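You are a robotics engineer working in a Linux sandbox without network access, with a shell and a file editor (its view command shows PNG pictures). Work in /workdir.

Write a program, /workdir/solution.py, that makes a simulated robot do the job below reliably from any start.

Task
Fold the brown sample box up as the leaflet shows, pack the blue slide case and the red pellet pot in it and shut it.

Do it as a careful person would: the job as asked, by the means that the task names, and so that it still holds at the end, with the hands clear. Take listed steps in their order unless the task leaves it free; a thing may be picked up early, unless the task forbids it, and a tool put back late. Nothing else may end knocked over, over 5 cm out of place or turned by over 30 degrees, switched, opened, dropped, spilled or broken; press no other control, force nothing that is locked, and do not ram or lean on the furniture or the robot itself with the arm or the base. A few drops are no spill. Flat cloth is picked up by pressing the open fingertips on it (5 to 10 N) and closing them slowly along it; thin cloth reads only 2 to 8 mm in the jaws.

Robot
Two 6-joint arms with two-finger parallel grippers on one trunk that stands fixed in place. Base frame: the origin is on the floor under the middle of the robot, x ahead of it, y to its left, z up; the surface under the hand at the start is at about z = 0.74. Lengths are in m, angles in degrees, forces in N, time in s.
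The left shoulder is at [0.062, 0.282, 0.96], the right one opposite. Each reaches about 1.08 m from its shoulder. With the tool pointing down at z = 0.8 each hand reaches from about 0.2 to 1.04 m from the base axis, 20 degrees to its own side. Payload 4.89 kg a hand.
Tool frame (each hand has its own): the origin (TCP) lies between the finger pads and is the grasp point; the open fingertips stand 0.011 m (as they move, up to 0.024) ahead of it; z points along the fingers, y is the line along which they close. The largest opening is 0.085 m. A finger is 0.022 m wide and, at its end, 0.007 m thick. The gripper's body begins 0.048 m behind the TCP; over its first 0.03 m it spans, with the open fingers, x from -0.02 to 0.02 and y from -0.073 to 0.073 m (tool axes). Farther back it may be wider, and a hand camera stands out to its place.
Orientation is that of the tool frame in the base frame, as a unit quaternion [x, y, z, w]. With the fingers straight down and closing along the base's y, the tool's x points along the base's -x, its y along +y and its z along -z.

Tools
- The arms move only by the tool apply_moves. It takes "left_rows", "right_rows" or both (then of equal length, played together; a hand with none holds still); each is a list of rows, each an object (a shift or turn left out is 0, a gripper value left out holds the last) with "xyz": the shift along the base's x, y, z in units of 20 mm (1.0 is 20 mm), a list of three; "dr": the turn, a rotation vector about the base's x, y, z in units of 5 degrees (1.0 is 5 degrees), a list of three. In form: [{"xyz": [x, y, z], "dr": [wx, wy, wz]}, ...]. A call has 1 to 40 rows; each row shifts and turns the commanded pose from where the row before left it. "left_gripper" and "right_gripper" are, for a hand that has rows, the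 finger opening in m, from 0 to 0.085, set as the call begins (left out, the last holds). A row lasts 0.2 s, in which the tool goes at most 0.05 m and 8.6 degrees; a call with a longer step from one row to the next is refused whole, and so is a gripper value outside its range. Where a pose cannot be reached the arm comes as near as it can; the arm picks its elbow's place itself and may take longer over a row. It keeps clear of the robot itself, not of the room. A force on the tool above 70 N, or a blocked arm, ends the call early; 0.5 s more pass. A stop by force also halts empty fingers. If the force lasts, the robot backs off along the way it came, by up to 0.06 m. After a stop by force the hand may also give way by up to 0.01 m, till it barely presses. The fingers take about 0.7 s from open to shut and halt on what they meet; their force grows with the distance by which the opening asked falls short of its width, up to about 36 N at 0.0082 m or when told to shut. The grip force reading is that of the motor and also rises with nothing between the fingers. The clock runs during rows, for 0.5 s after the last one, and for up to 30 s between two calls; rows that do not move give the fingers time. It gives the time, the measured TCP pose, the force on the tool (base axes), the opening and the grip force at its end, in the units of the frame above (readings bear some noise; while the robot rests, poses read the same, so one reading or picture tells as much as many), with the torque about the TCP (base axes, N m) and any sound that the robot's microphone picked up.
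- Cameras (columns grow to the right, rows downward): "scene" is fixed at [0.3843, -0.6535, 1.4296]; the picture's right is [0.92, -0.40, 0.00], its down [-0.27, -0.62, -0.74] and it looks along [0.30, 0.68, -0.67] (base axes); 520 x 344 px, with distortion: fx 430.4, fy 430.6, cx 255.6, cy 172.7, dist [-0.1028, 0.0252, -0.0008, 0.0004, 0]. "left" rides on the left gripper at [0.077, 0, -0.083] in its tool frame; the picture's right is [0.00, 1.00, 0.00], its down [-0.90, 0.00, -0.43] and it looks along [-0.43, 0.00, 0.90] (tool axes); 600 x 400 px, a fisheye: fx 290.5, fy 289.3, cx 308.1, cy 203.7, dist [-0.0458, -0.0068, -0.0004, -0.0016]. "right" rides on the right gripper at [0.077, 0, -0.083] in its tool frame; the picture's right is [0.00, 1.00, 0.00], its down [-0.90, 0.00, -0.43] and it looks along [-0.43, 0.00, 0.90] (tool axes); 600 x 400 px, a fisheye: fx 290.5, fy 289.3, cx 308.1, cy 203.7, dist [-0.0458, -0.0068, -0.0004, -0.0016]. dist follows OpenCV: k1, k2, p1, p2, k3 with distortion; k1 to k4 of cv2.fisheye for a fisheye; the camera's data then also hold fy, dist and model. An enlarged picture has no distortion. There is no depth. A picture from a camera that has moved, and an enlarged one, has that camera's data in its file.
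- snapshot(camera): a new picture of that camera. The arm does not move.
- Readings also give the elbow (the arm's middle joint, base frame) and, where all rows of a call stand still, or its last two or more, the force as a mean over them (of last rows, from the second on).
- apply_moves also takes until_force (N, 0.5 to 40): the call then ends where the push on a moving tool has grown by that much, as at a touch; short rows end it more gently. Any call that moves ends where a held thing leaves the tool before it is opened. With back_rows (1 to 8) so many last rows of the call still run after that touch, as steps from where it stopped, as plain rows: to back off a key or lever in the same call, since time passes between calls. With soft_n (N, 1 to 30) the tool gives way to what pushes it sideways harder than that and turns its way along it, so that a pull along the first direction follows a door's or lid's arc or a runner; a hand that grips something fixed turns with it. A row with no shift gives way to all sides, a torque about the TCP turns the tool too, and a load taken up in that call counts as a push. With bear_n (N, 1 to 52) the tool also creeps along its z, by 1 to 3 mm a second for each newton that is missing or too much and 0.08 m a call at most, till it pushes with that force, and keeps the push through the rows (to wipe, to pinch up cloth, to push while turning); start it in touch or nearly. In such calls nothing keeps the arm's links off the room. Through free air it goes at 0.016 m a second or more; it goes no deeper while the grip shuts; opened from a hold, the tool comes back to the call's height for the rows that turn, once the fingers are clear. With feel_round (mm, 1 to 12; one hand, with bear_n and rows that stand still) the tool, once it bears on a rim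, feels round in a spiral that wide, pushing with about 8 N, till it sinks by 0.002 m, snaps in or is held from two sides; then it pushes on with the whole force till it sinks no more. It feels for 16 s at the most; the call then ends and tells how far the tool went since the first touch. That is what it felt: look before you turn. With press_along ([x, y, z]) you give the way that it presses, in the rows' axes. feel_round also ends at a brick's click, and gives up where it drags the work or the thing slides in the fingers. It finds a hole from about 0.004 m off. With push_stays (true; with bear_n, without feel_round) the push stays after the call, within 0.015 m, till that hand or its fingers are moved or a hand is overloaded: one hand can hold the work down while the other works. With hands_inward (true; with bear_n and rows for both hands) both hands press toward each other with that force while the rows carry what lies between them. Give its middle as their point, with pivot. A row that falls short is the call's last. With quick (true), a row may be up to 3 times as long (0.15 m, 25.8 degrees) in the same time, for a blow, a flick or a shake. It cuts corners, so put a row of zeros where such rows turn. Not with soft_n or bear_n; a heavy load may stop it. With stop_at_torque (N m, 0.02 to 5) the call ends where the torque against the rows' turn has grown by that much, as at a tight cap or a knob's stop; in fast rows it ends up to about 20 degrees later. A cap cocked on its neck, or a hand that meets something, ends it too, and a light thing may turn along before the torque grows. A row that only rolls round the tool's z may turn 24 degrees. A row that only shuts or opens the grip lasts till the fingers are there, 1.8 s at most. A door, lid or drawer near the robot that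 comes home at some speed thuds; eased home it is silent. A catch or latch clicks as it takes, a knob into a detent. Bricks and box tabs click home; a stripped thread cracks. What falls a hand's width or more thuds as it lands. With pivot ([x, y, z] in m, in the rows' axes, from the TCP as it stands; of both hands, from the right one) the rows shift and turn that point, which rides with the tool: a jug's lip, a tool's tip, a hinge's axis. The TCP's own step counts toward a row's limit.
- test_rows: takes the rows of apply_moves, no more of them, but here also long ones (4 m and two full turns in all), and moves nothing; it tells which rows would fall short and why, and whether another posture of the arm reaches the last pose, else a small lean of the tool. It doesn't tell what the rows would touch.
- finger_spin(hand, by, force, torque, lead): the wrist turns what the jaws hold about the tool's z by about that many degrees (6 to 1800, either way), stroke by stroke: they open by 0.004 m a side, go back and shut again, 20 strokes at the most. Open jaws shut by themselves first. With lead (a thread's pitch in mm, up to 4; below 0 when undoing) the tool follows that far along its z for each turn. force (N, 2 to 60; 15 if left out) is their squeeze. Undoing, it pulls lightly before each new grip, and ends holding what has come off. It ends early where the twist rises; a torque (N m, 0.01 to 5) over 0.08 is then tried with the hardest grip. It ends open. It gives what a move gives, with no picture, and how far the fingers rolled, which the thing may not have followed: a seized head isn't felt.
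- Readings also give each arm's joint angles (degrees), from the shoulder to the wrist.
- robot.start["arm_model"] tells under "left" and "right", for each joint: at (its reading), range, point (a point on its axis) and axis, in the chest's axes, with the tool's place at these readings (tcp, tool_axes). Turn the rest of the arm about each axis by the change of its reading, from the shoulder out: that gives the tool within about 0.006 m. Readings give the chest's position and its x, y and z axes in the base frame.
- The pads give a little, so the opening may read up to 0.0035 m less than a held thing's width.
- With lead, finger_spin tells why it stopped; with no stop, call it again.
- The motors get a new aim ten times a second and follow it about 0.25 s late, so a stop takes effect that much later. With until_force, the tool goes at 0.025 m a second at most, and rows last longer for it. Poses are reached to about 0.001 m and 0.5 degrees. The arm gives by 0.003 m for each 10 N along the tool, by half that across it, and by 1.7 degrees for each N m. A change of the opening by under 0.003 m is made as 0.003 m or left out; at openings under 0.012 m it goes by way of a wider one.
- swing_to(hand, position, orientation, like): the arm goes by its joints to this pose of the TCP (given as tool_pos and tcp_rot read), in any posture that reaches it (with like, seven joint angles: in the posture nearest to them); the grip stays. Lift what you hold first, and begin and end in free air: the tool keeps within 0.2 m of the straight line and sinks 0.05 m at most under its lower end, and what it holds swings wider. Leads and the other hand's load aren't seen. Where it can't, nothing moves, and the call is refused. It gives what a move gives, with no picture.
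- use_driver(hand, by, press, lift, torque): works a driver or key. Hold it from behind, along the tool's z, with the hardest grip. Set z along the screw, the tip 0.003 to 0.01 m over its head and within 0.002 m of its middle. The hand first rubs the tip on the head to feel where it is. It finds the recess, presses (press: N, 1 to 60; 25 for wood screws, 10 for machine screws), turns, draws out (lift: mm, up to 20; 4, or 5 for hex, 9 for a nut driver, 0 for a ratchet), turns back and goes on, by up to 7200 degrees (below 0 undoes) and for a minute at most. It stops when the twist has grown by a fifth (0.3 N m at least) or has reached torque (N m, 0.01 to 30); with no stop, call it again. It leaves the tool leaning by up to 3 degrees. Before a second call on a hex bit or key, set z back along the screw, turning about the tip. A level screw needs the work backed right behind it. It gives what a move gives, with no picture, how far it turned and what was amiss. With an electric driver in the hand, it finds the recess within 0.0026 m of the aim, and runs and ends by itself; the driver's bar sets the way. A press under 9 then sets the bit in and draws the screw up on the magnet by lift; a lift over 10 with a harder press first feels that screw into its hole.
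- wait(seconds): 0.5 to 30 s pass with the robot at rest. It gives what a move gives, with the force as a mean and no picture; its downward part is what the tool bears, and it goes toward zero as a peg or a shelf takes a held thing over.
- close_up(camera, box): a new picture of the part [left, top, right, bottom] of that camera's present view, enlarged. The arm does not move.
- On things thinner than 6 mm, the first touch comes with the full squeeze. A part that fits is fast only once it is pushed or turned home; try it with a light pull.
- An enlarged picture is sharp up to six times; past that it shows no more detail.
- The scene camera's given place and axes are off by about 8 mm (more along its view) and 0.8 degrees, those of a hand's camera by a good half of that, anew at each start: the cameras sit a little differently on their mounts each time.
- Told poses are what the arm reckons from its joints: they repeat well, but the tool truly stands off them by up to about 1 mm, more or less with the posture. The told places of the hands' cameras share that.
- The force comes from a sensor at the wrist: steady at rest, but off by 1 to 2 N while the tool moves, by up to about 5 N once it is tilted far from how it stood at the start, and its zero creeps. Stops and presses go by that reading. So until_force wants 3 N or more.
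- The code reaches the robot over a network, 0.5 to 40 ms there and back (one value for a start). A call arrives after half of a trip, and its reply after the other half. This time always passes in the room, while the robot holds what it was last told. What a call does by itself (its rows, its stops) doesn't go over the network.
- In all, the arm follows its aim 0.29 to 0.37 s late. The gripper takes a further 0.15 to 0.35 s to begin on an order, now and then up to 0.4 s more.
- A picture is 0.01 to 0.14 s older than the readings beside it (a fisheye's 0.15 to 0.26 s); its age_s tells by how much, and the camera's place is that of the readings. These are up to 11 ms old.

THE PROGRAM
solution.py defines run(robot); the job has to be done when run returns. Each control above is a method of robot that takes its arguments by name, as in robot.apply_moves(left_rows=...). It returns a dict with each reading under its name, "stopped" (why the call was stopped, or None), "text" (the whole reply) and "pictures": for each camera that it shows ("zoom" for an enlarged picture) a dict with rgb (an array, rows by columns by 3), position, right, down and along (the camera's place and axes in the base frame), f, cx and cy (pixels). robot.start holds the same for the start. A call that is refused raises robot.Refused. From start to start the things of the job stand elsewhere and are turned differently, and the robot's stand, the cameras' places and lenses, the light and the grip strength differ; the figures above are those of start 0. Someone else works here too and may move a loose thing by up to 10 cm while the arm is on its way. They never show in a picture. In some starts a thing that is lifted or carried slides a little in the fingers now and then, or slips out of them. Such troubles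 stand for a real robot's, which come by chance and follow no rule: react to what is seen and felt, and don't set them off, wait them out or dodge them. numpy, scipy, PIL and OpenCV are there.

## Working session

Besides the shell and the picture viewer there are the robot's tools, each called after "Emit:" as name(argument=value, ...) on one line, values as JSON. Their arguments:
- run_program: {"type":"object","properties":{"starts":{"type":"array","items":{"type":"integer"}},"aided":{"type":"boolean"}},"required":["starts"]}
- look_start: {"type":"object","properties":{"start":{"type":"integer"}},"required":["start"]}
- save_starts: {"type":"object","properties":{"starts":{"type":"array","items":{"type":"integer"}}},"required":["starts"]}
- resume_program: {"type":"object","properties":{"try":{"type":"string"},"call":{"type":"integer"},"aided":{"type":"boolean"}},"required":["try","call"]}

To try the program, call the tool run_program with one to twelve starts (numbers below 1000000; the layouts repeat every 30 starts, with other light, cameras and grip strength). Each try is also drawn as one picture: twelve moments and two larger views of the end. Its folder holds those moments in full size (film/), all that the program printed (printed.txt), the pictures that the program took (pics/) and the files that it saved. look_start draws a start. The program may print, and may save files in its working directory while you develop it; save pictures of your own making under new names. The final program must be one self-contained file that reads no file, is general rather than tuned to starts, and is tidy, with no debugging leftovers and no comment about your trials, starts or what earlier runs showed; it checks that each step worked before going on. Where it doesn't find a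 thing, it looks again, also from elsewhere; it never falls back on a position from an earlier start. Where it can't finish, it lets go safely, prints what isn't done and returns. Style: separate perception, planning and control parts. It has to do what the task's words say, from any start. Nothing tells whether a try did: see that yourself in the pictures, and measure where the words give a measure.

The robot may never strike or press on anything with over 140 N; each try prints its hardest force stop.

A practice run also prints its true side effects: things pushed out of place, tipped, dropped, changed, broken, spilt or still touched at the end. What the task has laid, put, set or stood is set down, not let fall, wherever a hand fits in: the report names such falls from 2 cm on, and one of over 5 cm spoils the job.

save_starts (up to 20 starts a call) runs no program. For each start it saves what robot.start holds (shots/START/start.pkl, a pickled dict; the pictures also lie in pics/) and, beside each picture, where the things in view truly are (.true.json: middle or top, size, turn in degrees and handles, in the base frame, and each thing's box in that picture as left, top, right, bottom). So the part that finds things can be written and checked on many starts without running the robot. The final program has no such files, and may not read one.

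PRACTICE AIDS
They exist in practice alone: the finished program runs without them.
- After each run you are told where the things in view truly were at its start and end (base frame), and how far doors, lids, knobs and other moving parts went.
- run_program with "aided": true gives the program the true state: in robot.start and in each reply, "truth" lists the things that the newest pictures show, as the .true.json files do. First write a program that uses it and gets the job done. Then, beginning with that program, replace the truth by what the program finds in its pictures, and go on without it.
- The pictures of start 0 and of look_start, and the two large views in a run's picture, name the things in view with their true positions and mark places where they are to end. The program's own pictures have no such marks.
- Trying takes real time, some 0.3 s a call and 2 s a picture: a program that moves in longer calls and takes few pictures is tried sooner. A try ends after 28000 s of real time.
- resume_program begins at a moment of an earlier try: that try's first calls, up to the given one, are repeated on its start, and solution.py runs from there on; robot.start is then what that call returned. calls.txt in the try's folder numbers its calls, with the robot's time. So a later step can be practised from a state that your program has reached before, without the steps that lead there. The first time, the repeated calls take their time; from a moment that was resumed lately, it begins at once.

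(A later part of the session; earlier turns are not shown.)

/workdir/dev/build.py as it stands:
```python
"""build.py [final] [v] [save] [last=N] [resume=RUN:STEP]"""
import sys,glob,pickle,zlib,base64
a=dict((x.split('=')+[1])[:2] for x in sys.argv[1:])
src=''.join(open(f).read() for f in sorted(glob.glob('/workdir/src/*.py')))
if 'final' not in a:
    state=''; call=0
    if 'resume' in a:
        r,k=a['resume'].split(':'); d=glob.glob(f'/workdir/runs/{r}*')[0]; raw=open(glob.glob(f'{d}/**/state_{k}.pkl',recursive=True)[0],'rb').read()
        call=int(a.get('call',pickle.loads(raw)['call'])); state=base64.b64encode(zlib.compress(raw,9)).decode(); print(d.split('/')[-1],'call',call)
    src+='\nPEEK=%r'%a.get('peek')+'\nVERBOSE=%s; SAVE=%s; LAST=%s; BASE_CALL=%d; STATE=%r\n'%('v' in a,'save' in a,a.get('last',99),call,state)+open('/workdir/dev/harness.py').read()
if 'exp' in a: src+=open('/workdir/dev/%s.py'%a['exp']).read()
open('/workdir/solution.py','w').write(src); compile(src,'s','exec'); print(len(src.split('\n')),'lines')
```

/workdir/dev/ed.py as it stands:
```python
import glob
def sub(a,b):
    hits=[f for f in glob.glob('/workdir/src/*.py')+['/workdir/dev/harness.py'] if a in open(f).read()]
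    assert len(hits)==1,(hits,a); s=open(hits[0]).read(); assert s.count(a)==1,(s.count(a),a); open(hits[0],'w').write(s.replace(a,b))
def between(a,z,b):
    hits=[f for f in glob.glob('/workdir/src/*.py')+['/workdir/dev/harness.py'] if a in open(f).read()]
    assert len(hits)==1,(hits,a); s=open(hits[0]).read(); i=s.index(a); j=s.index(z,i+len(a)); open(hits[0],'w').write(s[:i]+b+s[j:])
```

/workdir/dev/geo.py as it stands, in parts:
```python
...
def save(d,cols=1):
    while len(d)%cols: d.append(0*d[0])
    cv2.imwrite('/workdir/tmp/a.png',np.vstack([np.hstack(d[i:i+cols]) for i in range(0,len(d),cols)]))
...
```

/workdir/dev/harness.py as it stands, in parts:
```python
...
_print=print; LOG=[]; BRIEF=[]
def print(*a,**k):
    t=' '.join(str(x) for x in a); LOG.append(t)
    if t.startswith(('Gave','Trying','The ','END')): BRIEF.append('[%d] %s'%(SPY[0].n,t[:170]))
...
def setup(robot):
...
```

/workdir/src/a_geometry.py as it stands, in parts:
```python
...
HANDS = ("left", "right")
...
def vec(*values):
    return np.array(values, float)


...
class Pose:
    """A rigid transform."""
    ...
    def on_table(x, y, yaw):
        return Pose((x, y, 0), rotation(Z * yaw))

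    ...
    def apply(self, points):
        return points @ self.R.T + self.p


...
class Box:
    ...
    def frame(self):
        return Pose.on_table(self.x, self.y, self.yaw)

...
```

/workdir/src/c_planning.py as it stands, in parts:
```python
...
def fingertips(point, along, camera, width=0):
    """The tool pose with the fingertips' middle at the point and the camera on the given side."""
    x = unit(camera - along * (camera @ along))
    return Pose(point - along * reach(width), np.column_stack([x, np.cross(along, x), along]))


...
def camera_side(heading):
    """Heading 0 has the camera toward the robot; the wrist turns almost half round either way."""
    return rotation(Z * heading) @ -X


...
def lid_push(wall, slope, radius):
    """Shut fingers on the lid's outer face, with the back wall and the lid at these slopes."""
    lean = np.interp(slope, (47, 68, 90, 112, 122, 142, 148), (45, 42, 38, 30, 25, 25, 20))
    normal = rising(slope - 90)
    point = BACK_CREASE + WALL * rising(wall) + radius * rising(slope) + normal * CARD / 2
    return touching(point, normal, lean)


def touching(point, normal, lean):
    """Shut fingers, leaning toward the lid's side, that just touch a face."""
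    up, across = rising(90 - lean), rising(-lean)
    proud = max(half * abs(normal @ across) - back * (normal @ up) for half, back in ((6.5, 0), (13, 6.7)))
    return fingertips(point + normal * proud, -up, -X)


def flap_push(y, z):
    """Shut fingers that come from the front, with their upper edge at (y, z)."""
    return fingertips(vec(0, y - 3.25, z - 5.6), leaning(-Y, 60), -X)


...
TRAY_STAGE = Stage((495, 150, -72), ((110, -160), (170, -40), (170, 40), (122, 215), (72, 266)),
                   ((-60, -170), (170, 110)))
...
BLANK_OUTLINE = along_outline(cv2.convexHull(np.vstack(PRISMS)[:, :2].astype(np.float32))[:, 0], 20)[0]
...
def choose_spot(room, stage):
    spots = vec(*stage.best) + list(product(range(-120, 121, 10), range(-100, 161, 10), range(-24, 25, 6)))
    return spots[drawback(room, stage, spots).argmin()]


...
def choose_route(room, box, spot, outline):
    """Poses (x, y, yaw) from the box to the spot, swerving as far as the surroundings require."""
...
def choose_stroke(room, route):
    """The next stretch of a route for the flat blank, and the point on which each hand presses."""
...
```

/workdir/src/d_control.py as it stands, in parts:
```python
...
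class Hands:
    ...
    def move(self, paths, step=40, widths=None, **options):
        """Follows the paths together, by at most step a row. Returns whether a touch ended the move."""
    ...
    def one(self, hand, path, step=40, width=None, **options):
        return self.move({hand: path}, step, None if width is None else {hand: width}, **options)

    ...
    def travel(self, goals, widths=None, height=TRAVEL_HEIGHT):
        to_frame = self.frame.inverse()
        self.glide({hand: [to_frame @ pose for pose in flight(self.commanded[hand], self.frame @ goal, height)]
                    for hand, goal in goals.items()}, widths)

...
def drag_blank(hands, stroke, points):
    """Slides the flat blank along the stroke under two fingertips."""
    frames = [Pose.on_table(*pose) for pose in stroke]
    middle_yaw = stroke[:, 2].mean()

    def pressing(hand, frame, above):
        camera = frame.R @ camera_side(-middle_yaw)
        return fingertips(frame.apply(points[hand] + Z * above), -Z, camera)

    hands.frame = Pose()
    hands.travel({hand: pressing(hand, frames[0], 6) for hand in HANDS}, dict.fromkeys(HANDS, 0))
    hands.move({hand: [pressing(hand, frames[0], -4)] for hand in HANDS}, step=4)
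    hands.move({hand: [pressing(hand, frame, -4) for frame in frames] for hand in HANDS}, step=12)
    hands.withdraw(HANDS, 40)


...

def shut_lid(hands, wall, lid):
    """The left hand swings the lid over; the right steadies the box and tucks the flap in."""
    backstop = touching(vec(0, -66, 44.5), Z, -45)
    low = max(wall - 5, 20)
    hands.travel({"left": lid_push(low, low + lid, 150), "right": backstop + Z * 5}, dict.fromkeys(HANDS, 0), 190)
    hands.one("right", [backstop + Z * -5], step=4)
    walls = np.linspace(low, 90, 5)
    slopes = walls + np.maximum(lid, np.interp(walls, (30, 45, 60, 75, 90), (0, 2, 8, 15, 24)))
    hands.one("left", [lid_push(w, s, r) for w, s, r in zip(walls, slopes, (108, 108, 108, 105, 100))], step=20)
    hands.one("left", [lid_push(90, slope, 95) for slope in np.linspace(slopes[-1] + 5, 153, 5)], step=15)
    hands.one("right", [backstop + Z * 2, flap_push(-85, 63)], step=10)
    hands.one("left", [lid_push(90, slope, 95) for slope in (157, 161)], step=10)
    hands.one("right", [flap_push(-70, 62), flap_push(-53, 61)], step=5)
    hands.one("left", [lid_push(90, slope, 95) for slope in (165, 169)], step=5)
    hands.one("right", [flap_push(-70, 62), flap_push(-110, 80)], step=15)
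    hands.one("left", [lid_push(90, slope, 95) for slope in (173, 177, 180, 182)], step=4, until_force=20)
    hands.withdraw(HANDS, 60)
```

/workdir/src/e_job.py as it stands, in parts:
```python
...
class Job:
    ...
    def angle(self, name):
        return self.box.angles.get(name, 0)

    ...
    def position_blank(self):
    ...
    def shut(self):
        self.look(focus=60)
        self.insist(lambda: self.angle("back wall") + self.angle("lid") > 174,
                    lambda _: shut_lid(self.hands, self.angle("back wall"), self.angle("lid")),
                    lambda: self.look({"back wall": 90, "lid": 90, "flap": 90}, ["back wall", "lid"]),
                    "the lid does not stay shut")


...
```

```bash
cd /workdir; sed -n '1,/== 2/p' runs/045_start12/log.txt | grep -v NOTE | cut -c1-150 | sed -n '17,60p' | grep -v Trying; ls runs/045_start12/pics | head -12 | tr '\n' ' '; sed -n 10,14p runs/045_start12/calls.txt | cut -c1-200
```

```text
    [24] l [378.6 478.1   9.1] e[0.7 0.3 0.1] F[0.1 0.6 0.3] w0.0 r [466.8 112.9   9.2] e[-0.1 -0.7  0.2] F[-0.7 -0.7  0.2] w0.0
    [25] l [378.5 478.6   3.1] e[0.6 0.7 4.1] F[-2.3 -1.1 10.8] w0.0 r [467.1 113.8   3.1] e[-0.   0.3  4.1] F[-1.6 -2.6  9. ] w0.0
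  [26] stopped: stopped in row 5 (left hand): the force on the tool passed its limit at 70 N (the readings are from after the stop); the commanded pos
    [27] l [393.4 478.1  92.7] e[-0.3 -0.4 -0.5] F[0.1 0.7 0.1] w0.0 r [460.2 109.8  93.1] e[ 0.3 -0.1 -0.8] F[-0.1 -1.4 -0.3] w0.0
[30] look [433.6 237.5  11.4] err [-0.8 -0.  -0.3] tilt 0 |  | true 
    [31] l [385.4 476.5   9.3] e[ 0.2 -1.1  0.3] F[0.4 1.2 0.8] w0.0 r [459.8 109.7   9.2] e[ 0.5 -0.4  0.2] F[ 0.6 -0.6  0.5] w0.0
    [32] l [385.3 478.    3. ] e[0.1 0.4 4. ] F[-1.9 -0.6 12.1] w0.0 r [459.3 109.9   3.3] e[-0.  -0.   4.3] F[-1.3 -2.4  8.9] w0.0
  [33] stopped: stopped in row 5 (left hand): the force on the tool passed its limit at 70 N (the readings are from after the stop); the commanded pos
    [34] l [396.2 478.   92.7] e[-0.3 -0.2 -0.5] F[-0.4  1.  -0.5] w0.0 r [456.2 108.8  93.7] e[0.3 0.3 0.2] F[-0.3 -0.7  0.4] w0.0
[37] look [431.9 236.8  10. ] err [-1.   0.2 -0.2] tilt 0 |  | true 
    [38] l [390.  478.4   9.3] e[0.3 0.3 0.3] F[-0.5  0.4  0.5] w0.0 r [453.9 108.2   8.7] e[-0.5 -0.7 -0.3] F[ 0.1 -0.2  0.2] w0.0
    [39] l [389.9 478.3   3.1] e[ 0.4 -0.   4.1] F[-1.6 -1.4 13.4] w0.0 r [454.8 108.8   3.4] e[0.4 0.1 4.4] F[-2.2 -2.2  9.6] w0.0
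  [40] stopped: stopped in row 6 (left hand): the force on the tool passed its limit at 74 N (the readings are from after the stop); the commanded pos
    [41] l [406.8 477.1  93.1] e[-0.7  0.  -0.1] F[-0.1  0.2 -0.9] w0.0 r [447.4 106.7  93.3] e[ 0.   0.6 -0.2] F[-0.1 -0.8 -0.2] w0.0
[44] look [429.6 234.8   7.8] err [-1.4 -0.   0.1] tilt 0 |  | true 
    [45] l [395.9 478.4   9.5] e[-0.6  0.7  0.5] F[-0.3  0.6 -0.1] w0.0 r [447.3 106.6   9.4] e[0.3 0.6 0.4] F[ 0.4 -0.1  0.5] w0.0
    [46] l [396.5 477.9   2.9] e[0.  0.2 3.9] F[-3.5  0.3 13.1] w0.0 r [447.3 106.7   3. ] e[0.2 0.6 4. ] F[-0.8  0.3 10.2] w0.0
    [47] l [593.2 415.2   2.8] e[0.3 1.6 3.8] F[-6.   5.3 15. ] w0.0 r [355.5 124.9   3.1] e[1.8 0.1 4.1] F[ 3.2 -3.5 11.8] w0.0
    [48] l [593.5 414.2  38.2] e[ 0.6  0.7 -0.8] F[-0.7  0.6 -0.4] w0.0 r [353.4 124.9  38.9] e[-0.2  0.1 -0.1] F[-0.4  0.3 -0.8] w0.0
[51] look [437.5 231.5 -31.9] err [-1.2 -0.6  0.1] tilt 0 |  | true 
    [52] l [449.1 447.8   9.3] e[-1.2  0.7  0.3] F[-0.2  1.   0.6] w0.0 r [486.7  97.5   8.9] e[ 0.5 -0.1 -0.1] F[-0.4 -1.2  0.2] w0.0
    [53] l [450.2 447.1   2.9] e[-0.1 -0.1  3.9] F[-4.3  2.  12.3] w0.0 r [486.   98.1   3.1] e[-0.2  0.5  4.1] F[-2.  -1.4  8.6] w0.0
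    [54] l [558.2 414.    3.1] e[ 0.1 -0.2  4.1] F[-5.4  2.4 11.4] w0.0 r [426.1  89.7   3.2] e[1.1 0.7 4.2] F[ 2.8 -0.6  9.2] w0.0
    [55] l [559.1 413.9  38.8] e[ 1.  -0.3 -0.2] F[ 0.1  0.5 -0.6] w0.0 r [424.7  89.1  38.9] e[-0.2  0.2 -0.1] F[-0.1  0.2 -0.4] w0.0
[58] look [446.6 231.4 -58.3] err [-0.6 -0.3 -0. ] tilt 0 |  | true 
== 2 fold the sides up (call 58, 169 s real)
000_left.json 000_left.png 000_right.json 000_right.png 000_scene.json 000_scene.png 002_left.json 002_left.png 003_right.json 003_right.png 006_left.json 006_left.png 10 20.1 s apply_moves
11 21.5 s apply_moves
12 22.7 s apply_moves
13 24.2 s apply_moves
14 29.1 s apply_moves
```

```bash
cd /workdir; python3 - <<'E'
from PIL import Image
import glob
fs=['runs/045_start12/pics/002_left.png']+sorted(glob.glob('runs/045_start12/pics/*_left.png'))[4:5]
print(fs)
ims=[Image.open(f).convert('RGB') for f in fs]
o=Image.new('RGB',(sum(i.width for i in ims),400))
x=0
for i in ims: o.paste(i,(x,0)); x+=i.width
o.save('tmp/a.png')
E
```

```text
['runs/045_start12/pics/002_left.png', 'runs/045_start12/pics/019_left.png']
```

View /workdir/tmp/a.png

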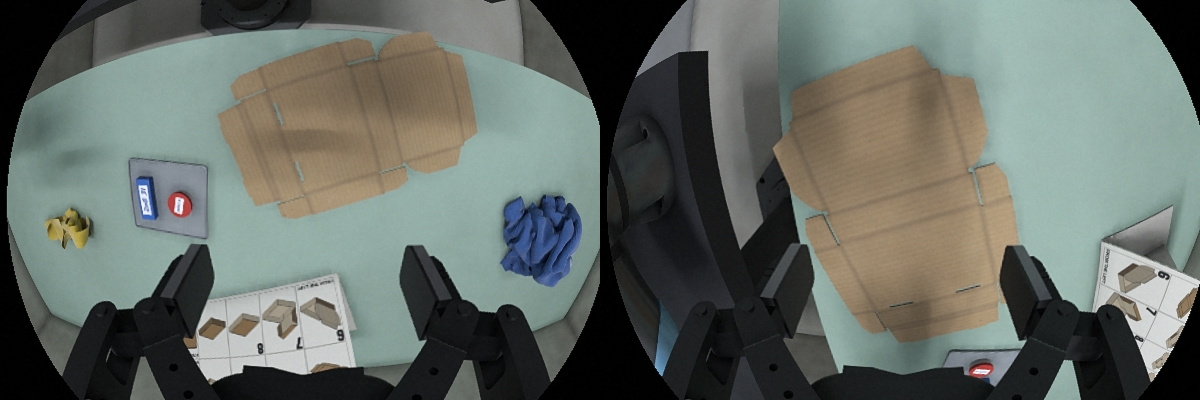

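```bash
cd /workdir; cat > dev/x1.py <<'E'

def run_(robot):
    job,hands=setup(robot); hands.frame=Pose()
    spot=choose_spot(job.room,TRAY_STAGE)
    stroke,points=choose_stroke(job.room,choose_route(job.room,job.box,spot,BLANK_OUTLINE))
    frames=[Pose.on_table(*p) for p in stroke]; my=stroke[:,2].mean()
    def pressing(hand,frame,above): return fingertips(frame.apply(points[hand]+Z*above),-Z,frame.R@camera_side(-my))
    hands.travel({h:pressing(h,frames[0],6) for h in HANDS},dict.fromkeys(HANDS,0))
    hands.move({h:[pressing(h,frames[0],-4)] for h in HANDS},step=4)
    try:
        for t in np.arange(0.25,4.1,0.25):
            f=Pose.on_table(*(stroke[int(t)]+(stroke[int(t)+1]-stroke[int(t)])*(t%1)))
            hands.move({h:[pressing(h,f,-4)] for h in HANDS},step=12)
            LOG[-1]=LOG[-1][:62]+LOG[-1][LOG[-1].rindex(' F'):]+' '+str(hands.reading['left_joint angles'])
    except Failure as f: pass
    for l in LOG: _print(l[4:140])
E
python3 dev/build.py v resume=045_start12:1 exp=x1
```

```text
045_start12 call 9
1509 lines
```

Emit:
resume_program(try="045_start12", call=9)

```text
start 12: the program ran to its end; ended at 35 s after 18 calls; force stops 0; side effects: sample box inner is still touched; sample box flap is still touched; picture: runs/046_start12/film.png
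truly, at the start (base frame, m): brown sample box middle [0.442, 0.245, 0.741], turned 18.0 degrees; blue slide case middle [0.551, -0.086, 0.753], turned 176.0 degrees; brown sample box inside top [0.441, 0.246, 0.743], turned 18.0 degrees; red pellet pot middle [0.562, -0.012, 0.753], turned 162.0 degrees; brown sample box right side middle [0.548, 0.28, 0.741], turned to 0.0 degrees (shut 90.0, open 0.0); brown sample box right back ear middle [0.521, 0.362, 0.741], turned to 0.0 degrees (shut 90.0, open 0.0); grey sample tray middle [0.556, -0.047, 0.744], turned 172.0 degrees; brown sample box right front ear middle [0.576, 0.196, 0.741], turned to -0.0 degrees (shut 90.0, open 0.0); brown sample box right lid wing middle [0.484, 0.44, 0.741], turned to 0.0 degrees (shut 90.0, open 0.0); brown sample box back wall middle [0.414, 0.327, 0.741], turned to -0.0 degrees (shut 90.0, open 0.0); brown sample box front wall middle [0.469, 0.162, 0.741], turned to -0.0 degrees (shut 90.0, open 0.0); brown sample box lid middle [0.388, 0.405, 0.741], turned to 0.0 degrees (shut 90.0, open 0.0); brown sample box inner wall middle [0.484, 0.117, 0.741], turned to 0.0 degrees (shut 90.0, open 0.0); brown sample box wall top middle [0.477, 0.139, 0.741], turned to -0.0 degrees (shut 90.0, open 0.0); brown sample box lid flap middle [0.364, 0.479, 0.741], turned to 0.0 degrees (shut 90.0, open 0.0); sample box leaflet middle [0.872, 0.104, 0.873], turned -72.0 degrees
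truly, at the end (base frame, m): brown sample box middle [0.441, 0.237, 0.742], turned 5.0 degrees; blue slide case middle [0.551, -0.086, 0.753], turned 176.0 degrees; brown sample box inside top [0.441, 0.239, 0.743], turned 5.0 degrees; red pellet pot middle [0.562, -0.012, 0.753], turned 162.0 degrees; brown sample box lid flap middle [0.421, 0.483, 0.741], turned to -0.0 degrees (shut 90.0, open 0.0); brown sample box inner wall middle [0.452, 0.103, 0.741], turned to 0.1 degrees (shut 90.0, open 0.0); brown sample box wall top middle [0.45, 0.126, 0.741], turned to -0.1 degrees (shut 90.0, open 0.0); brown sample box front wall middle [0.448, 0.15, 0.741], turned to -0.0 degrees (shut 90.0, open 0.0); brown sample box lid middle [0.427, 0.406, 0.741], turned to -0.0 degrees (shut 90.0, open 0.0); brown sample box left front ear middle [0.337, 0.139, 0.742], turned to 0.0 degrees (shut 90.0, open 0.0); brown sample box right lid wing middle [0.529, 0.416, 0.741], turned to 0.0 degrees (shut 90.0, open 0.0); brown sample box right front ear middle [0.56, 0.157, 0.742], turned to 0.0 degrees (shut 90.0, open 0.0); brown sample box left lid wing middle [0.325, 0.4, 0.741], turned to 0.0 degrees (shut 90.0, open 0.0); brown sample box back wall middle [0.434, 0.324, 0.742], turned to -0.0 degrees (shut 90.0, open 0.0); brown sample box left side middle [0.329, 0.228, 0.742], turned to 0.0 degrees (shut 90.0, open 0.0); brown sample box right side middle [0.553, 0.246, 0.742], turned to 0.0 degrees (shut 90.0, open 0.0)
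truly, parts that move: brown sample box right side turns from 90 (shut) to 0 (open) degrees: 0 at the start, 0 to 0 on the way, 0 at the end; brown sample box right back ear turns from 90 (shut) to 0 (open) degrees: 0 at the start, 0 to 0 on the way, 0 at the end; brown sample box right front ear turns from 90 (shut) to 0 (open) degrees: -0 at the start, -0 to -0 on the way, 0 at the end; brown sample box right lid wing turns from 90 (shut) to 0 (open) degrees: 0 at the start, 0 to 0 on the way, 0 at the end; brown sample box back wall turns from 90 (shut) to 0 (open) degrees: -0 at the start, -0 to -0 on the way, -0 at the end; brown sample box front wall turns from 90 (shut) to 0 (open) degrees: -0 at the start, -0 to -0 on the way, -0 at the end; brown sample box lid turns from 90 (shut) to 0 (open) degrees: 0 at the start, 0 to 0 on the way, -0 at the end; brown sample box inner wall turns from 90 (shut) to 0 (open) degrees: 0 at the start, 0 to 0.1 on the way, 0.1 at the end
[10] l [363.5 477.1   9.5] e[-0.1  0.   0.5] F[ 0.1  0.9 -0.1] w0.0 r [482.8 121.4   9.8] e[1.  0.1 0.8] F[ 0.1 -0.8 -0.1] w0.0
[11] l [363.6 477.2   3.1] e[-0.1  0.   4.1] F[-2.4 -0.4 13.2] w0.0 r [481.7 120.9   3.1] e[-0.1 -0.4  4.1] F[-2.1 -1.9  8.7] w0.0
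[12] l [366.6 477.7   3. ] e[-0.8  0.   4. ] F[-5.2 -1.5 1 F[3.3 1.2 7.5] w0.0 [-35.8, 8.2, 0.0, 153.6, 161.6, 90.3, -13.3]
[13] l [370.  478.3   3. ] e[-1.4  0.2  4. ] F[-5.7 -0.9 1 F[3.1 1.3 9.8] w0.0 [-35.8, 8.5, 0.0, 153.2, 161.7, 90.0, -14.3]
[14] l [373.6 478.6   3.1] e[-1.5  0.1  4.1] F[-6.7  0.2 1 F[3.2 0.6 9.8] w0.0 [-35.3, 8.9, 0.0, 152.5, 161.3, 90.2, -14.7]
[15] l [377.5 479.    3.2] e[-1.5  0.2  4.2] F[-5.9 -0.6 1 F[2.4 1.3 8.3] w0.0 [-34.7, 9.3, 0.0, 151.8, 160.9, 90.3, -15.1]
[16] l [381.7 478.9   2.8] e[-1.3 -0.3  3.8] F[-6.2  0.3 1 F[2.9 1.  7.8] w0.0 [-34.6, 9.6, 0.0, 151.3, 160.8, 90.0, -15.9]
[17] l [385.2 479.6   2.9] e[-1.6  0.2  3.9] F[-6.7  0.9 1 F[2.8 0.9 9.5] w0.0 [-34.1, 10.1, 0.0, 150.6, 160.4, 90.2, -16.4]
[18] l [389.4 480.3   2.9] e[-1.2  0.6  3.9] F[-6.5  0.5 1 F[2.5 1.3 7.5] w0.0 [-33.6, 10.5, 0.0, 149.9, 160.1, 90.4, -16.9]
[19] l [393.4 479.8   3. ] e[-1.4  0.2  4. ] F[-6.3 -0.1 1 F[2.1 1.  7.4] w0.0 [-33.5, 10.8, 0.0, 149.4, 160.1, 90.0, -17.8]
[20] l [397.4 480.1   2.9] e[-1.2  0.3  3.9] F[-6.1 -0.7 1 F[2.8 1.1 8.1] w0.0 [-33.0, 11.2, 0.0, 148.7, 159.6, 90.1, -18.4]
[21] l [401.5 480.3   3. ] e[-1.   0.3  4. ] F[-6.1 -0.9 1 F[2.5 0.  7.8] w0.0 [-32.4, 11.7, 0.0, 148.2, 160.0, 90.4, -18.8]
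[22] l [405.6 480.1   3.1] e[-1.   0.2  4.1] F[-6.3 -0.3 1 F[ 2.1 -2.  10.3] w0.0 [-32.2, 12.0, 0.0, 147.7, 159.8, 90.2, -19.5]
[23] l [408.9 480.2   3.1] e[-1.6  0.4  4.1] F[-7.  -0.5 1 F[ 4.1 -0.1  9.7] w0.0 [-31.7, 12.4, 0.0, 147.0, 159.3, 90.4, -19.9]
[24] l [413.1 479.8   3. ] e[-1.4  0.2  4. ] F[-7.4 -0.5 1 F[3.7 0.5 9.6] w0.0 [-31.5, 12.7, 0.0, 146.5, 159.2, 90.2, -20.8]
[25] l [416.9 480.1   3. ] e[-1.5  0.5  4. ] F[-6.6  0.2 1 F[ 2.9 -0.4  7.9] w0.0 [-31.0, 13.1, 0.0, 145.7, 158.7, 90.3, -21.3]
[26] l [421.4 479.3   3. ] e[-1.1  0.1  4. ] F[-5.8  1.4 1 F[ 3.6 -0.9  9.8] w0.0 [-30.7, 13.4, 0.0, 145.2, 158.6, 90.1, -22.0]
[27] l [425.5 479.4   3. ] e[-0.9  0.4  4. ] F[-7.4 -0.3 1 F[2.7 0.5 9.2] w0.0 [-30.2, 13.9, 0.0, 144.5, 158.2, 90.3, -22.5]
```

```bash
cd /workdir; python3 - <<'E'
import sys; sys.path.insert(0,'dev')
from ed import *
sub('''for frame in frames] for hand in HANDS}, step=12)''','''for frame in frames] for hand in HANDS}, step=12, until_force=30)''')
between('def shut_lid(hands, wall, lid):','    hands.one("left", [lid_push(90, slope, 95) for slope in (157, 161)]','''def swing_lid(hands, wall, lid):
    """The left hand swings the lid over while the right steadies the box."""
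    backstop = touching(vec(0, -66, 44.5), Z, -45)
    low = max(wall - 5, 20)
    hands.travel({"left": lid_push(low, low + lid, 150), "right": backstop + Z * 5}, dict.fromkeys(HANDS, 0), 190)
    hands.one("right", [backstop + Z * -5], step=4)
    walls = np.linspace(low, 90, 5)
    slopes = walls + np.maximum(lid, np.interp(walls, (30, 45, 60, 75, 90), (0, 2, 8, 15, 24)))
    hands.one("left", [lid_push(w, s, r) for w, s, r in zip(walls, slopes, (108, 108, 108, 105, 100))], step=20)
    hands.one("left", [lid_push(90, slope, 95) for slope in np.linspace(slopes[-1], 153, 6)], step=15)
    hands.one("right", [backstop + Z * 2, flap_push(-85, 63)], step=10)


def shut_lid(hands, wall, lid):
    """Brings the lid down and tucks its flap in behind the front wall."""
    if lid < 55:
        swing_lid(hands, wall, lid)
    else:
        hands.travel({"left": lid_push(90, min(wall + lid - 10, 153), 95), "right": flap_push(-130, 75)},
                     dict.fromkeys(HANDS, 0), 190)
        hands.one("left", [lid_push(90, 153, 95)], step=10)
        hands.one("right", [flap_push(-85, 63)], step=10)
''')
sub('self.angle("back wall") + self.angle("lid") > 174','self.angle("back wall") + self.angle("lid") > 168')
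E
cat > dev/x1.py <<'E'

def run_(robot):
    job,hands=setup(robot); job.position_blank()
    for l in LOG: _print(l[:140])
E
python3 dev/build.py v resume=045_start12:1 exp=x1; grep -B8 "Trying again: the panel" runs/045_start5/log.txt runs/045_start11/log.txt -h | cut -c1-72
```

```text
045_start12 call 9
1508 lines
    [25] r [49.5  0.2  7.4] e[-0.5  0.3  8.8] F[-0.  -4.7 18. ] w0.0
    [26] r [49.4  0.2  7.3] e[-0.5  0.3 12.3] F[ 0.6 -6.8 25.4] w0.0
    [27] r [49.5  0.2  7.4] e[-0.6  1.8 12.3] F[-1.9 -1.4 23.7] w0.0
    [28] l [-99.2  -0.3   3.2] e[-0.5 -0.2  0.7] F[-0.9 -0.3  2.6] w85.1
    [29] l [-90.8  -0.4   3.1] e[-2.8 -0.4  0.4] F[-7.6 -0.8  3.7] w85.5
    [30] l [-90.4  -0.3   3. ] e[-3.4 -0.3  0.3] F[-11.2  -0.3   3.3] w8
    [31] l [-77.9  -0.2  29.5] e[-0.8 -0.2 -0.5] F[-0.5 -0.   0.3] w85.1
    [32] l [-100.7   -0.3   31.6] e[-0.8 -0.3  0.1] F[ 0.4 -0.1  0.1] w8
Trying again: the panel's edge slipped off the pad
--
    [39] r [49.7  0.4  7.3] e[-0.2  0.4 14. ] F[ 1.2 -7.8 29.5] w0.0
    [40] r [49.7  0.4  7.4] e[-0.5  2.3 14.1] F[-1.4 -2.5 28.5] w0.0
    [41] l [-98.4  -0.2   3.3] e[ 0.2 -0.2  0.8] F[0.2 0.  0.5] w85.1
    [42] l [-98.6  -0.3   3. ] e[ 0.  -0.3  1.5] F[0.6 0.3 4.4] w85.1
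    [43] l [-90.3   0.    3.1] e[-2.6  0.   1.4] F[-10.5  -0.8   2.7] w8
    [44] l [-90.2   0.1   3. ] e[-3.1  0.1  1.3] F[-12.5  -1.2   3.3] w8
    [45] l [-76.6   0.3  29.8] e[0.8 0.3 0.2] F[-0.9  0.1  1. ] w85.1
    [46] l [-99.5   0.1  31.7] e[0.4 0.1 0.2] F[1.  0.  0.7] w85.1
Trying again: the panel's edge slipped off the pad
--
    [72] l [-50.5   0.1   7.1] e[-0.6  0.7  8.4] F[-3.  -2.8 29.7] w0.0
    [73] r [98.3 -0.4  3.7] e[-0.3 -0.4  1.2] F[-0.2  0.2  0.4] w85.1
    [74] r [99.  -0.3  3.1] e[ 0.3 -0.3  1.4] F[-0.4 -0.9  3.3] w85.5
    [75] r [89.  -0.1  3.1] e[ 1.  -0.1  1.6] F[ 1.9 -0.   2.7] w85.1
    [76] r [88.2 -0.   3.1] e[ 2.4 -0.   1.4] F[6.3 0.3 2.2] w85.5
    [77] r [88.1  0.1  2.9] e[3.5 0.1 1.3] F[11.2 -0.5  2.7] w85.5
    [78] r [75.1 -0.5 28.3] e[-0.7 -0.4  0.4] F[ 0.3 -0.4 -0.7] w85.1
    [79] r [99.9 -0.4 31.6] e[-0.  -0.4  0.1] F[-0.2 -0.  -0.1] w85.1
Trying again: the panel's edge slipped off the pad
--
    [20] r [50.3  0.5  7.3] e[ 0.2  2.1 12.9] F[-0.1 -1.6 25.9] w0.0
    [21] l [-98.1  -0.6   3.3] e[ 0.5 -0.6  0.8] F[ 0.2 -0.6  2.1] w85.2
    [22] l [-98.3  -0.6   3.2] e[ 0.4 -0.6  1.5] F[0.3 0.3 4.7] w85.5
    [23] l [-89.6   0.6   3.3] e[-1.6  0.6  1.6] F[-7.2  0.5  3.1] w85.5
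    [24] l [-89.5   0.6   3.2] e[-2.4  0.6  1.5] F[-10.   -0.2   2.7] w8
    [25] l [-89.5   0.6   3.2] e[-2.8  0.6  1.5] F[-10.2  -0.    2.8] w8
    [26] l [-76.7  -0.9  29.7] e[ 0.5 -0.9  0.3] F[-0.2  0.1  0.1] w85.2
    [27] l [-99.4  -0.5  32.2] e[ 0.5 -0.5  0.7] F[0.7 0.1 0.1] w85.2
Trying again: the panel's edge slipped off the pad
```

Emit:
resume_program(try="045_start12", call=9)

```text
start 12: the program ran to its end; ended at 103 s after 35 calls; force stops 0; side effects: none; picture: runs/047_start12/film.png
truly, at the start (base frame, m): brown sample box middle [0.442, 0.245, 0.741], turned 18.0 degrees; blue slide case middle [0.551, -0.086, 0.753], turned 176.0 degrees; brown sample box inside top [0.441, 0.246, 0.743], turned 18.0 degrees; red pellet pot middle [0.562, -0.012, 0.753], turned 162.0 degrees; brown sample box right side middle [0.548, 0.28, 0.741], turned to 0.0 degrees (shut 90.0, open 0.0); brown sample box right back ear middle [0.521, 0.362, 0.741], turned to 0.0 degrees (shut 90.0, open 0.0); grey sample tray middle [0.556, -0.047, 0.744], turned 172.0 degrees; brown sample box right front ear middle [0.576, 0.196, 0.741], turned to -0.0 degrees (shut 90.0, open 0.0); brown sample box right lid wing middle [0.484, 0.44, 0.741], turned to 0.0 degrees (shut 90.0, open 0.0); brown sample box back wall middle [0.414, 0.327, 0.741], turned to -0.0 degrees (shut 90.0, open 0.0); brown sample box front wall middle [0.469, 0.162, 0.741], turned to -0.0 degrees (shut 90.0, open 0.0); brown sample box lid middle [0.388, 0.405, 0.741], turned to 0.0 degrees (shut 90.0, open 0.0); brown sample box inner wall middle [0.484, 0.117, 0.741], turned to 0.0 degrees (shut 90.0, open 0.0); brown sample box wall top middle [0.477, 0.139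, 0.741], turned to -0.0 degrees (shut 90.0, open 0.0); brown sample box lid flap middle [0.364, 0.479, 0.741], turned to 0.0 degrees (shut 90.0, open 0.0); sample box leaflet middle [0.872, 0.104, 0.873], turned -72.0 degrees
truly, at the end (base frame, m): brown sample box middle [0.439, 0.231, 0.742], turned -58.0 degrees; blue slide case middle [0.551, -0.086, 0.753], turned 176.0 degrees; brown sample box inside top [0.44, 0.232, 0.743], turned -58.0 degrees; red pellet pot middle [0.562, -0.012, 0.753], turned 162.0 degrees; brown sample box right side middle [0.498, 0.136, 0.742], turned to 0.0 degrees (shut 90.0, open 0.0); brown sample box left back ear middle [0.454, 0.372, 0.742], turned to 0.0 degrees (shut 90.0, open 0.0); brown sample box left lid wing middle [0.532, 0.409, 0.742], turned to 0.0 degrees (shut 90.0, open 0.0); brown sample box right front ear middle [0.422, 0.089, 0.742], turned to 0.0 degrees (shut 90.0, open 0.0); brown sample box right back ear middle [0.571, 0.182, 0.742], turned to 0.0 degrees (shut 90.0, open 0.0); brown sample box back wall middle [0.513, 0.277, 0.742], turned to -0.0 degrees (shut 90.0, open 0.0); brown sample box left side middle [0.38, 0.327, 0.742], turned to 0.0 degrees (shut 90.0, open 0.0); brown sample box lid middle [0.583, 0.32, 0.742], turned to 0.0 degrees (shut 90.0, open 0.0); brown sample box front wall middle [0.365, 0.186, 0.742], turned to 0.0 degrees (shut 90.0, open 0.0); brown sample box wall top middle [0.344, 0.173, 0.742], turned to -0.0 degrees (shut 90.0, open 0.0); brown sample box inner wall middle [0.324, 0.161, 0.742], turned to 0.0 degrees (shut 90.0, open 0.0); brown sample box lid flap middle [0.649, 0.361, 0.742], turned to 0.0 degrees (shut 90.0, open 0.0)
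truly, parts that move: brown sample box right side turns from 90 (shut) to 0 (open) degrees: 0 at the start, 0 to 0 on the way, 0 at the end; brown sample box right back ear turns from 90 (shut) to 0 (open) degrees: 0 at the start, 0 to 0 on the way, 0 at the end; brown sample box right front ear turns from 90 (shut) to 0 (open) degrees: -0 at the start, -0 to -0 on the way, 0 at the end; brown sample box right lid wing turns from 90 (shut) to 0 (open) degrees: 0 at the start, 0 to 0 on the way, 0 at the end; brown sample box back wall turns from 90 (shut) to 0 (open) degrees: -0 at the start, -0 to -0 on the way, -0 at the end; brown sample box front wall turns from 90 (shut) to 0 (open) degrees: -0 at the start, -0 to -0 on the way, 0 at the end; brown sample box lid turns from 90 (shut) to 0 (open) degrees: 0 at the start, 0 to 0 on the way, 0 at the end; brown sample box inner wall turns from 90 (shut) to 0 (open) degrees: 0 at the start, 0 to 0.1 on the way, 0 at the end
  0.1] w0.0 r [479.3 120.    9.2] e[ 0.5 -0.3  0.2] F[-0.6 -1.1 -0.1] w0.0
    [18] l [368.5 478.8   3.1] e[0.8 0.2 4.1] F[-2.5 -0.4 13.4] w0.0 r [478.6 120.5   3.1] e[-0.3  0.2  4.1] F[-2.  -2.3  9.8] w0.0
  [19] stopped: stopped in row 6 (left hand): the force on the tool changed by as much as was asked; the commanded pose now lies on the row'
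    [19] l [393.8 480.7   3.3] e[0. 0. 0.] F[ 0.8 -0.1  1.6] w0.0 r [465.3 112.9   3.6] e[0. 0. 0.] F[0.  0.  0.1] w0.0
    [20] l [392.9 480.   42.8] e[-0.9 -0.5 -0.5] F[-0.4  0.2 -0.4] w0.0 r [465.7 112.9  43.4] e[ 0.5  0.1 -0.2] F[-0.7 -0.7 -0.1] w0.0
[23] look [439.2 240.6  11.6]  |  | true 
    [24] l [389.7 479.9   9.5] e[-0.3 -0.8  0.5] F[-0.4  0.7  0.5] w0.0 r [465.5 112.7   8.7] e[ 0.2 -0.6 -0.3] F[ 0.  -1.1  0.3] w0.0
    [25] l [390.1 480.8   3.1] e[0.1 0.1 4.1] F[-2.3 -0.7 12.1] w0.0 r [464.8 113.5   3.3] e[-0.5  0.3  4.3] F[-1.4 -2.3  8.7] w0.0
  [26] stopped: stopped in row 5 (left hand): the force on the tool changed by as much as was asked; the commanded pose now lies on the row'
    [26] l [405.5 481.1   3.3] e[0. 0. 0.] F[0.6 0.3 1.9] w0.0 r [456.  110.3   3.4] e[0. 0. 0.] F[-0.9 -0.6  0.9] w0.0
    [27] l [405.1 481.3  43.1] e[-0.4  0.2 -0.2] F[-0.1  0.7  0. ] w0.0 r [457.  110.6  43.1] e[ 0.9  0.2 -0.3] F[-0.6 -1.  -1. ] w0.0
[30] look [438.5 239.1   8.4]  |  | true 
    [31] l [402.  480.8   9.7] e[-0.8 -0.7  0.7] F[-0.7  0.4  0.7] w0.0 r [457.1 110.5   9.3] e[-0.4 -0.   0.3] F[0.3 0.  0.2] w0.0
    [32] l [402.6 482.    3. ] e[-0.3  0.5  4. ] F[-2.7 -0.9 14.4] w0.0 r [457.  110.3   3.1] e[-0.5 -0.2  4.1] F[-1.4 -1.8  8.9] w0.0
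    [33] l [587.9 416.8   3. ] e[-0.1  1.7  4. ] F[-4.9  4.9 13.9] w0.0 r [350.7 125.9   3.2] e[1.  0.1 4.2] F[ 2.1 -2.1  8.4] w0.0
    [34] l [588.1 415.4  38.4] e[ 0.2  0.3 -0.6] F[ 0.2  0.7 -0.4] w0.0 r [349.  125.5  39.3] e[-0.6 -0.3  0.3] F[-0.3 -0.3 -0.4] w0.0
[37] look [440.9 227.5 -33.2]  |  | true 
    [38] l [458.5 442.1   9.1] e[-0.3 -0.7  0.1] F[-0.5  0.3  0.5] w0.0 r [486.5  91.5   8.8] e[ 0.  -1.  -0.2] F[-0.5 -0.5 -0.2] w0.0
    [39] l [459.1 443.    3.1] e[0.3 0.2 4.1] F[-2.2 -0.3 12.3] w0.0 r [486.3  92.6   3.4] e[-0.2  0.1  4.4] F[-1.6 -2.7  7.2] w0.0
    [40] l [548.1 415.8   2.9] e[0.2 1.6 3.9] F[-5.4  2.7 13.7] w0.0 r [416.8  90.2   3.4] e[1.8 1.2 4.4] F[ 2.4 -0.4  8.6] w0.0
    [41] l [548.4 414.7  38.7] e[ 0.5  0.5 -0.3] F[-0.7  0.3 -0.4] w0.0 r [414.1  89.7  39.1] e[-0.7  0.8  0.1] F[-0.4 -0.2 -0.6] w0.0
[44] look [438.3 231.9 -58.4]  |  | true
```

```bash
cd /workdir && ls -la . src dev && wc -l src/*.py && ls runs | tail -30
```

```text
.:
total 128
drwxr-xr-x  9 agent agent  4096 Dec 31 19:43 .
drwxr-xr-x 22 root  root   4096 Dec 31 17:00 ..
drwxr-xr-x  2 agent agent  4096 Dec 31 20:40 dev
drwxr-xr-x  2 agent agent  4096 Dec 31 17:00 pics
drwxr-xr-x 59 agent agent  4096 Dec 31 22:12 runs
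drwxr-xr-x 22 agent agent  4096 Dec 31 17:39 shots
-rw-r--r--  1 agent agent 90748 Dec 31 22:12 solution.py
drwxr-xr-x  2 agent agent  4096 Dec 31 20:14 src
drwxr-xr-x  3 agent agent  4096 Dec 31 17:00 start0
drwxr-xr-x  2 agent agent  4096 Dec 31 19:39 tmp

dev:
total 120
drwxr-xr-x 2 agent agent  4096 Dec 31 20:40 .
drwxr-xr-x 9 agent agent  4096 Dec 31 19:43 ..
-rw-r--r-- 1 agent agent   942 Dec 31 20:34 build.py
-rw-r--r-- 1 agent agent  1034 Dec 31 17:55 cam.py
-rw-r--r-- 1 agent agent  3167 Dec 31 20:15 dry.py
-rw-r--r-- 1 agent agent   601 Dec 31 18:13 e1.py
-rw-r--r-- 1 agent agent   867 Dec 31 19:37 e10.py
-rw-r--r-- 1 agent agent   412 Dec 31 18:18 e2.py
-rw-r--r-- 1 agent agent   710 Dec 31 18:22 e3.py
-rw-r--r-- 1 agent agent   526 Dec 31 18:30 e4.py
-rw-r--r-- 1 agent agent   111 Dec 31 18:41 e5.py
-rw-r--r-- 1 agent agent  1365 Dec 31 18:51 e6.py
-rw-r--r-- 1 agent agent   964 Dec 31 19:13 e7.py
-rw-r--r-- 1 agent agent  1028 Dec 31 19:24 e8.py
-rw-r--r-- 1 agent agent  1553 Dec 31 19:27 e9.py
-rw-r--r-- 1 agent agent   523 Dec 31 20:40 ed.py
-rw-r--r-- 1 agent agent  5141 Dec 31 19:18 geo.py
-rw-r--r-- 1 agent agent  6695 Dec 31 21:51 harness.py
-rw-r--r-- 1 agent agent   924 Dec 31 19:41 ik.py
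-rw-r--r-- 1 agent agent  6386 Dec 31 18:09 lib0.py
-rw-r--r-- 1 agent agent 11749 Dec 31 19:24 lib1.py
-rwxr-xr-x 1 agent agent    55 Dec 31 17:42 mk.sh
-rw-r--r-- 1 agent agent   917 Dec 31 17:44 mont.py
-rw-r--r-- 1 agent agent  1980 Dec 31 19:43 ptest.py
-rw-r--r-- 1 agent agent   101 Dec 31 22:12 x1.py

src:
total 84
drwxr-xr-x 2 agent agent  4096 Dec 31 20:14 .
drwxr-xr-x 9 agent agent  4096 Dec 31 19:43 ..
-rw-r--r-- 1 agent agent  6218 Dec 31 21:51 a_geometry.py
-rw-r--r-- 1 agent agent 16392 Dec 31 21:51 b_perception.py
-rw-r--r-- 1 agent agent 12729 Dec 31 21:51 c_planning.py
-rw-r--r-- 1 agent agent 18106 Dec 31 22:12 d_control.py
-rw-r--r-- 1 agent agent  9583 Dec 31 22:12 e_job.py
  182 src/a_geometry.py
  331 src/b_perception.py
  278 src/c_planning.py
  382 src/d_control.py
  219 src/e_job.py
 1392 total
029_start1
030_start1
031_start8
032_start8
033_start8
034_start1
035_start1
036_start1
037_start1
038_start1
039_start0
039_start2
039_start3
039_start4
040_start4
041_start0
042_start4
043_start4
044_start10
044_start5
044_start6
044_start7
044_start8
044_start9
045_start10
045_start11
045_start12
045_start5
046_start12
047_start12
```

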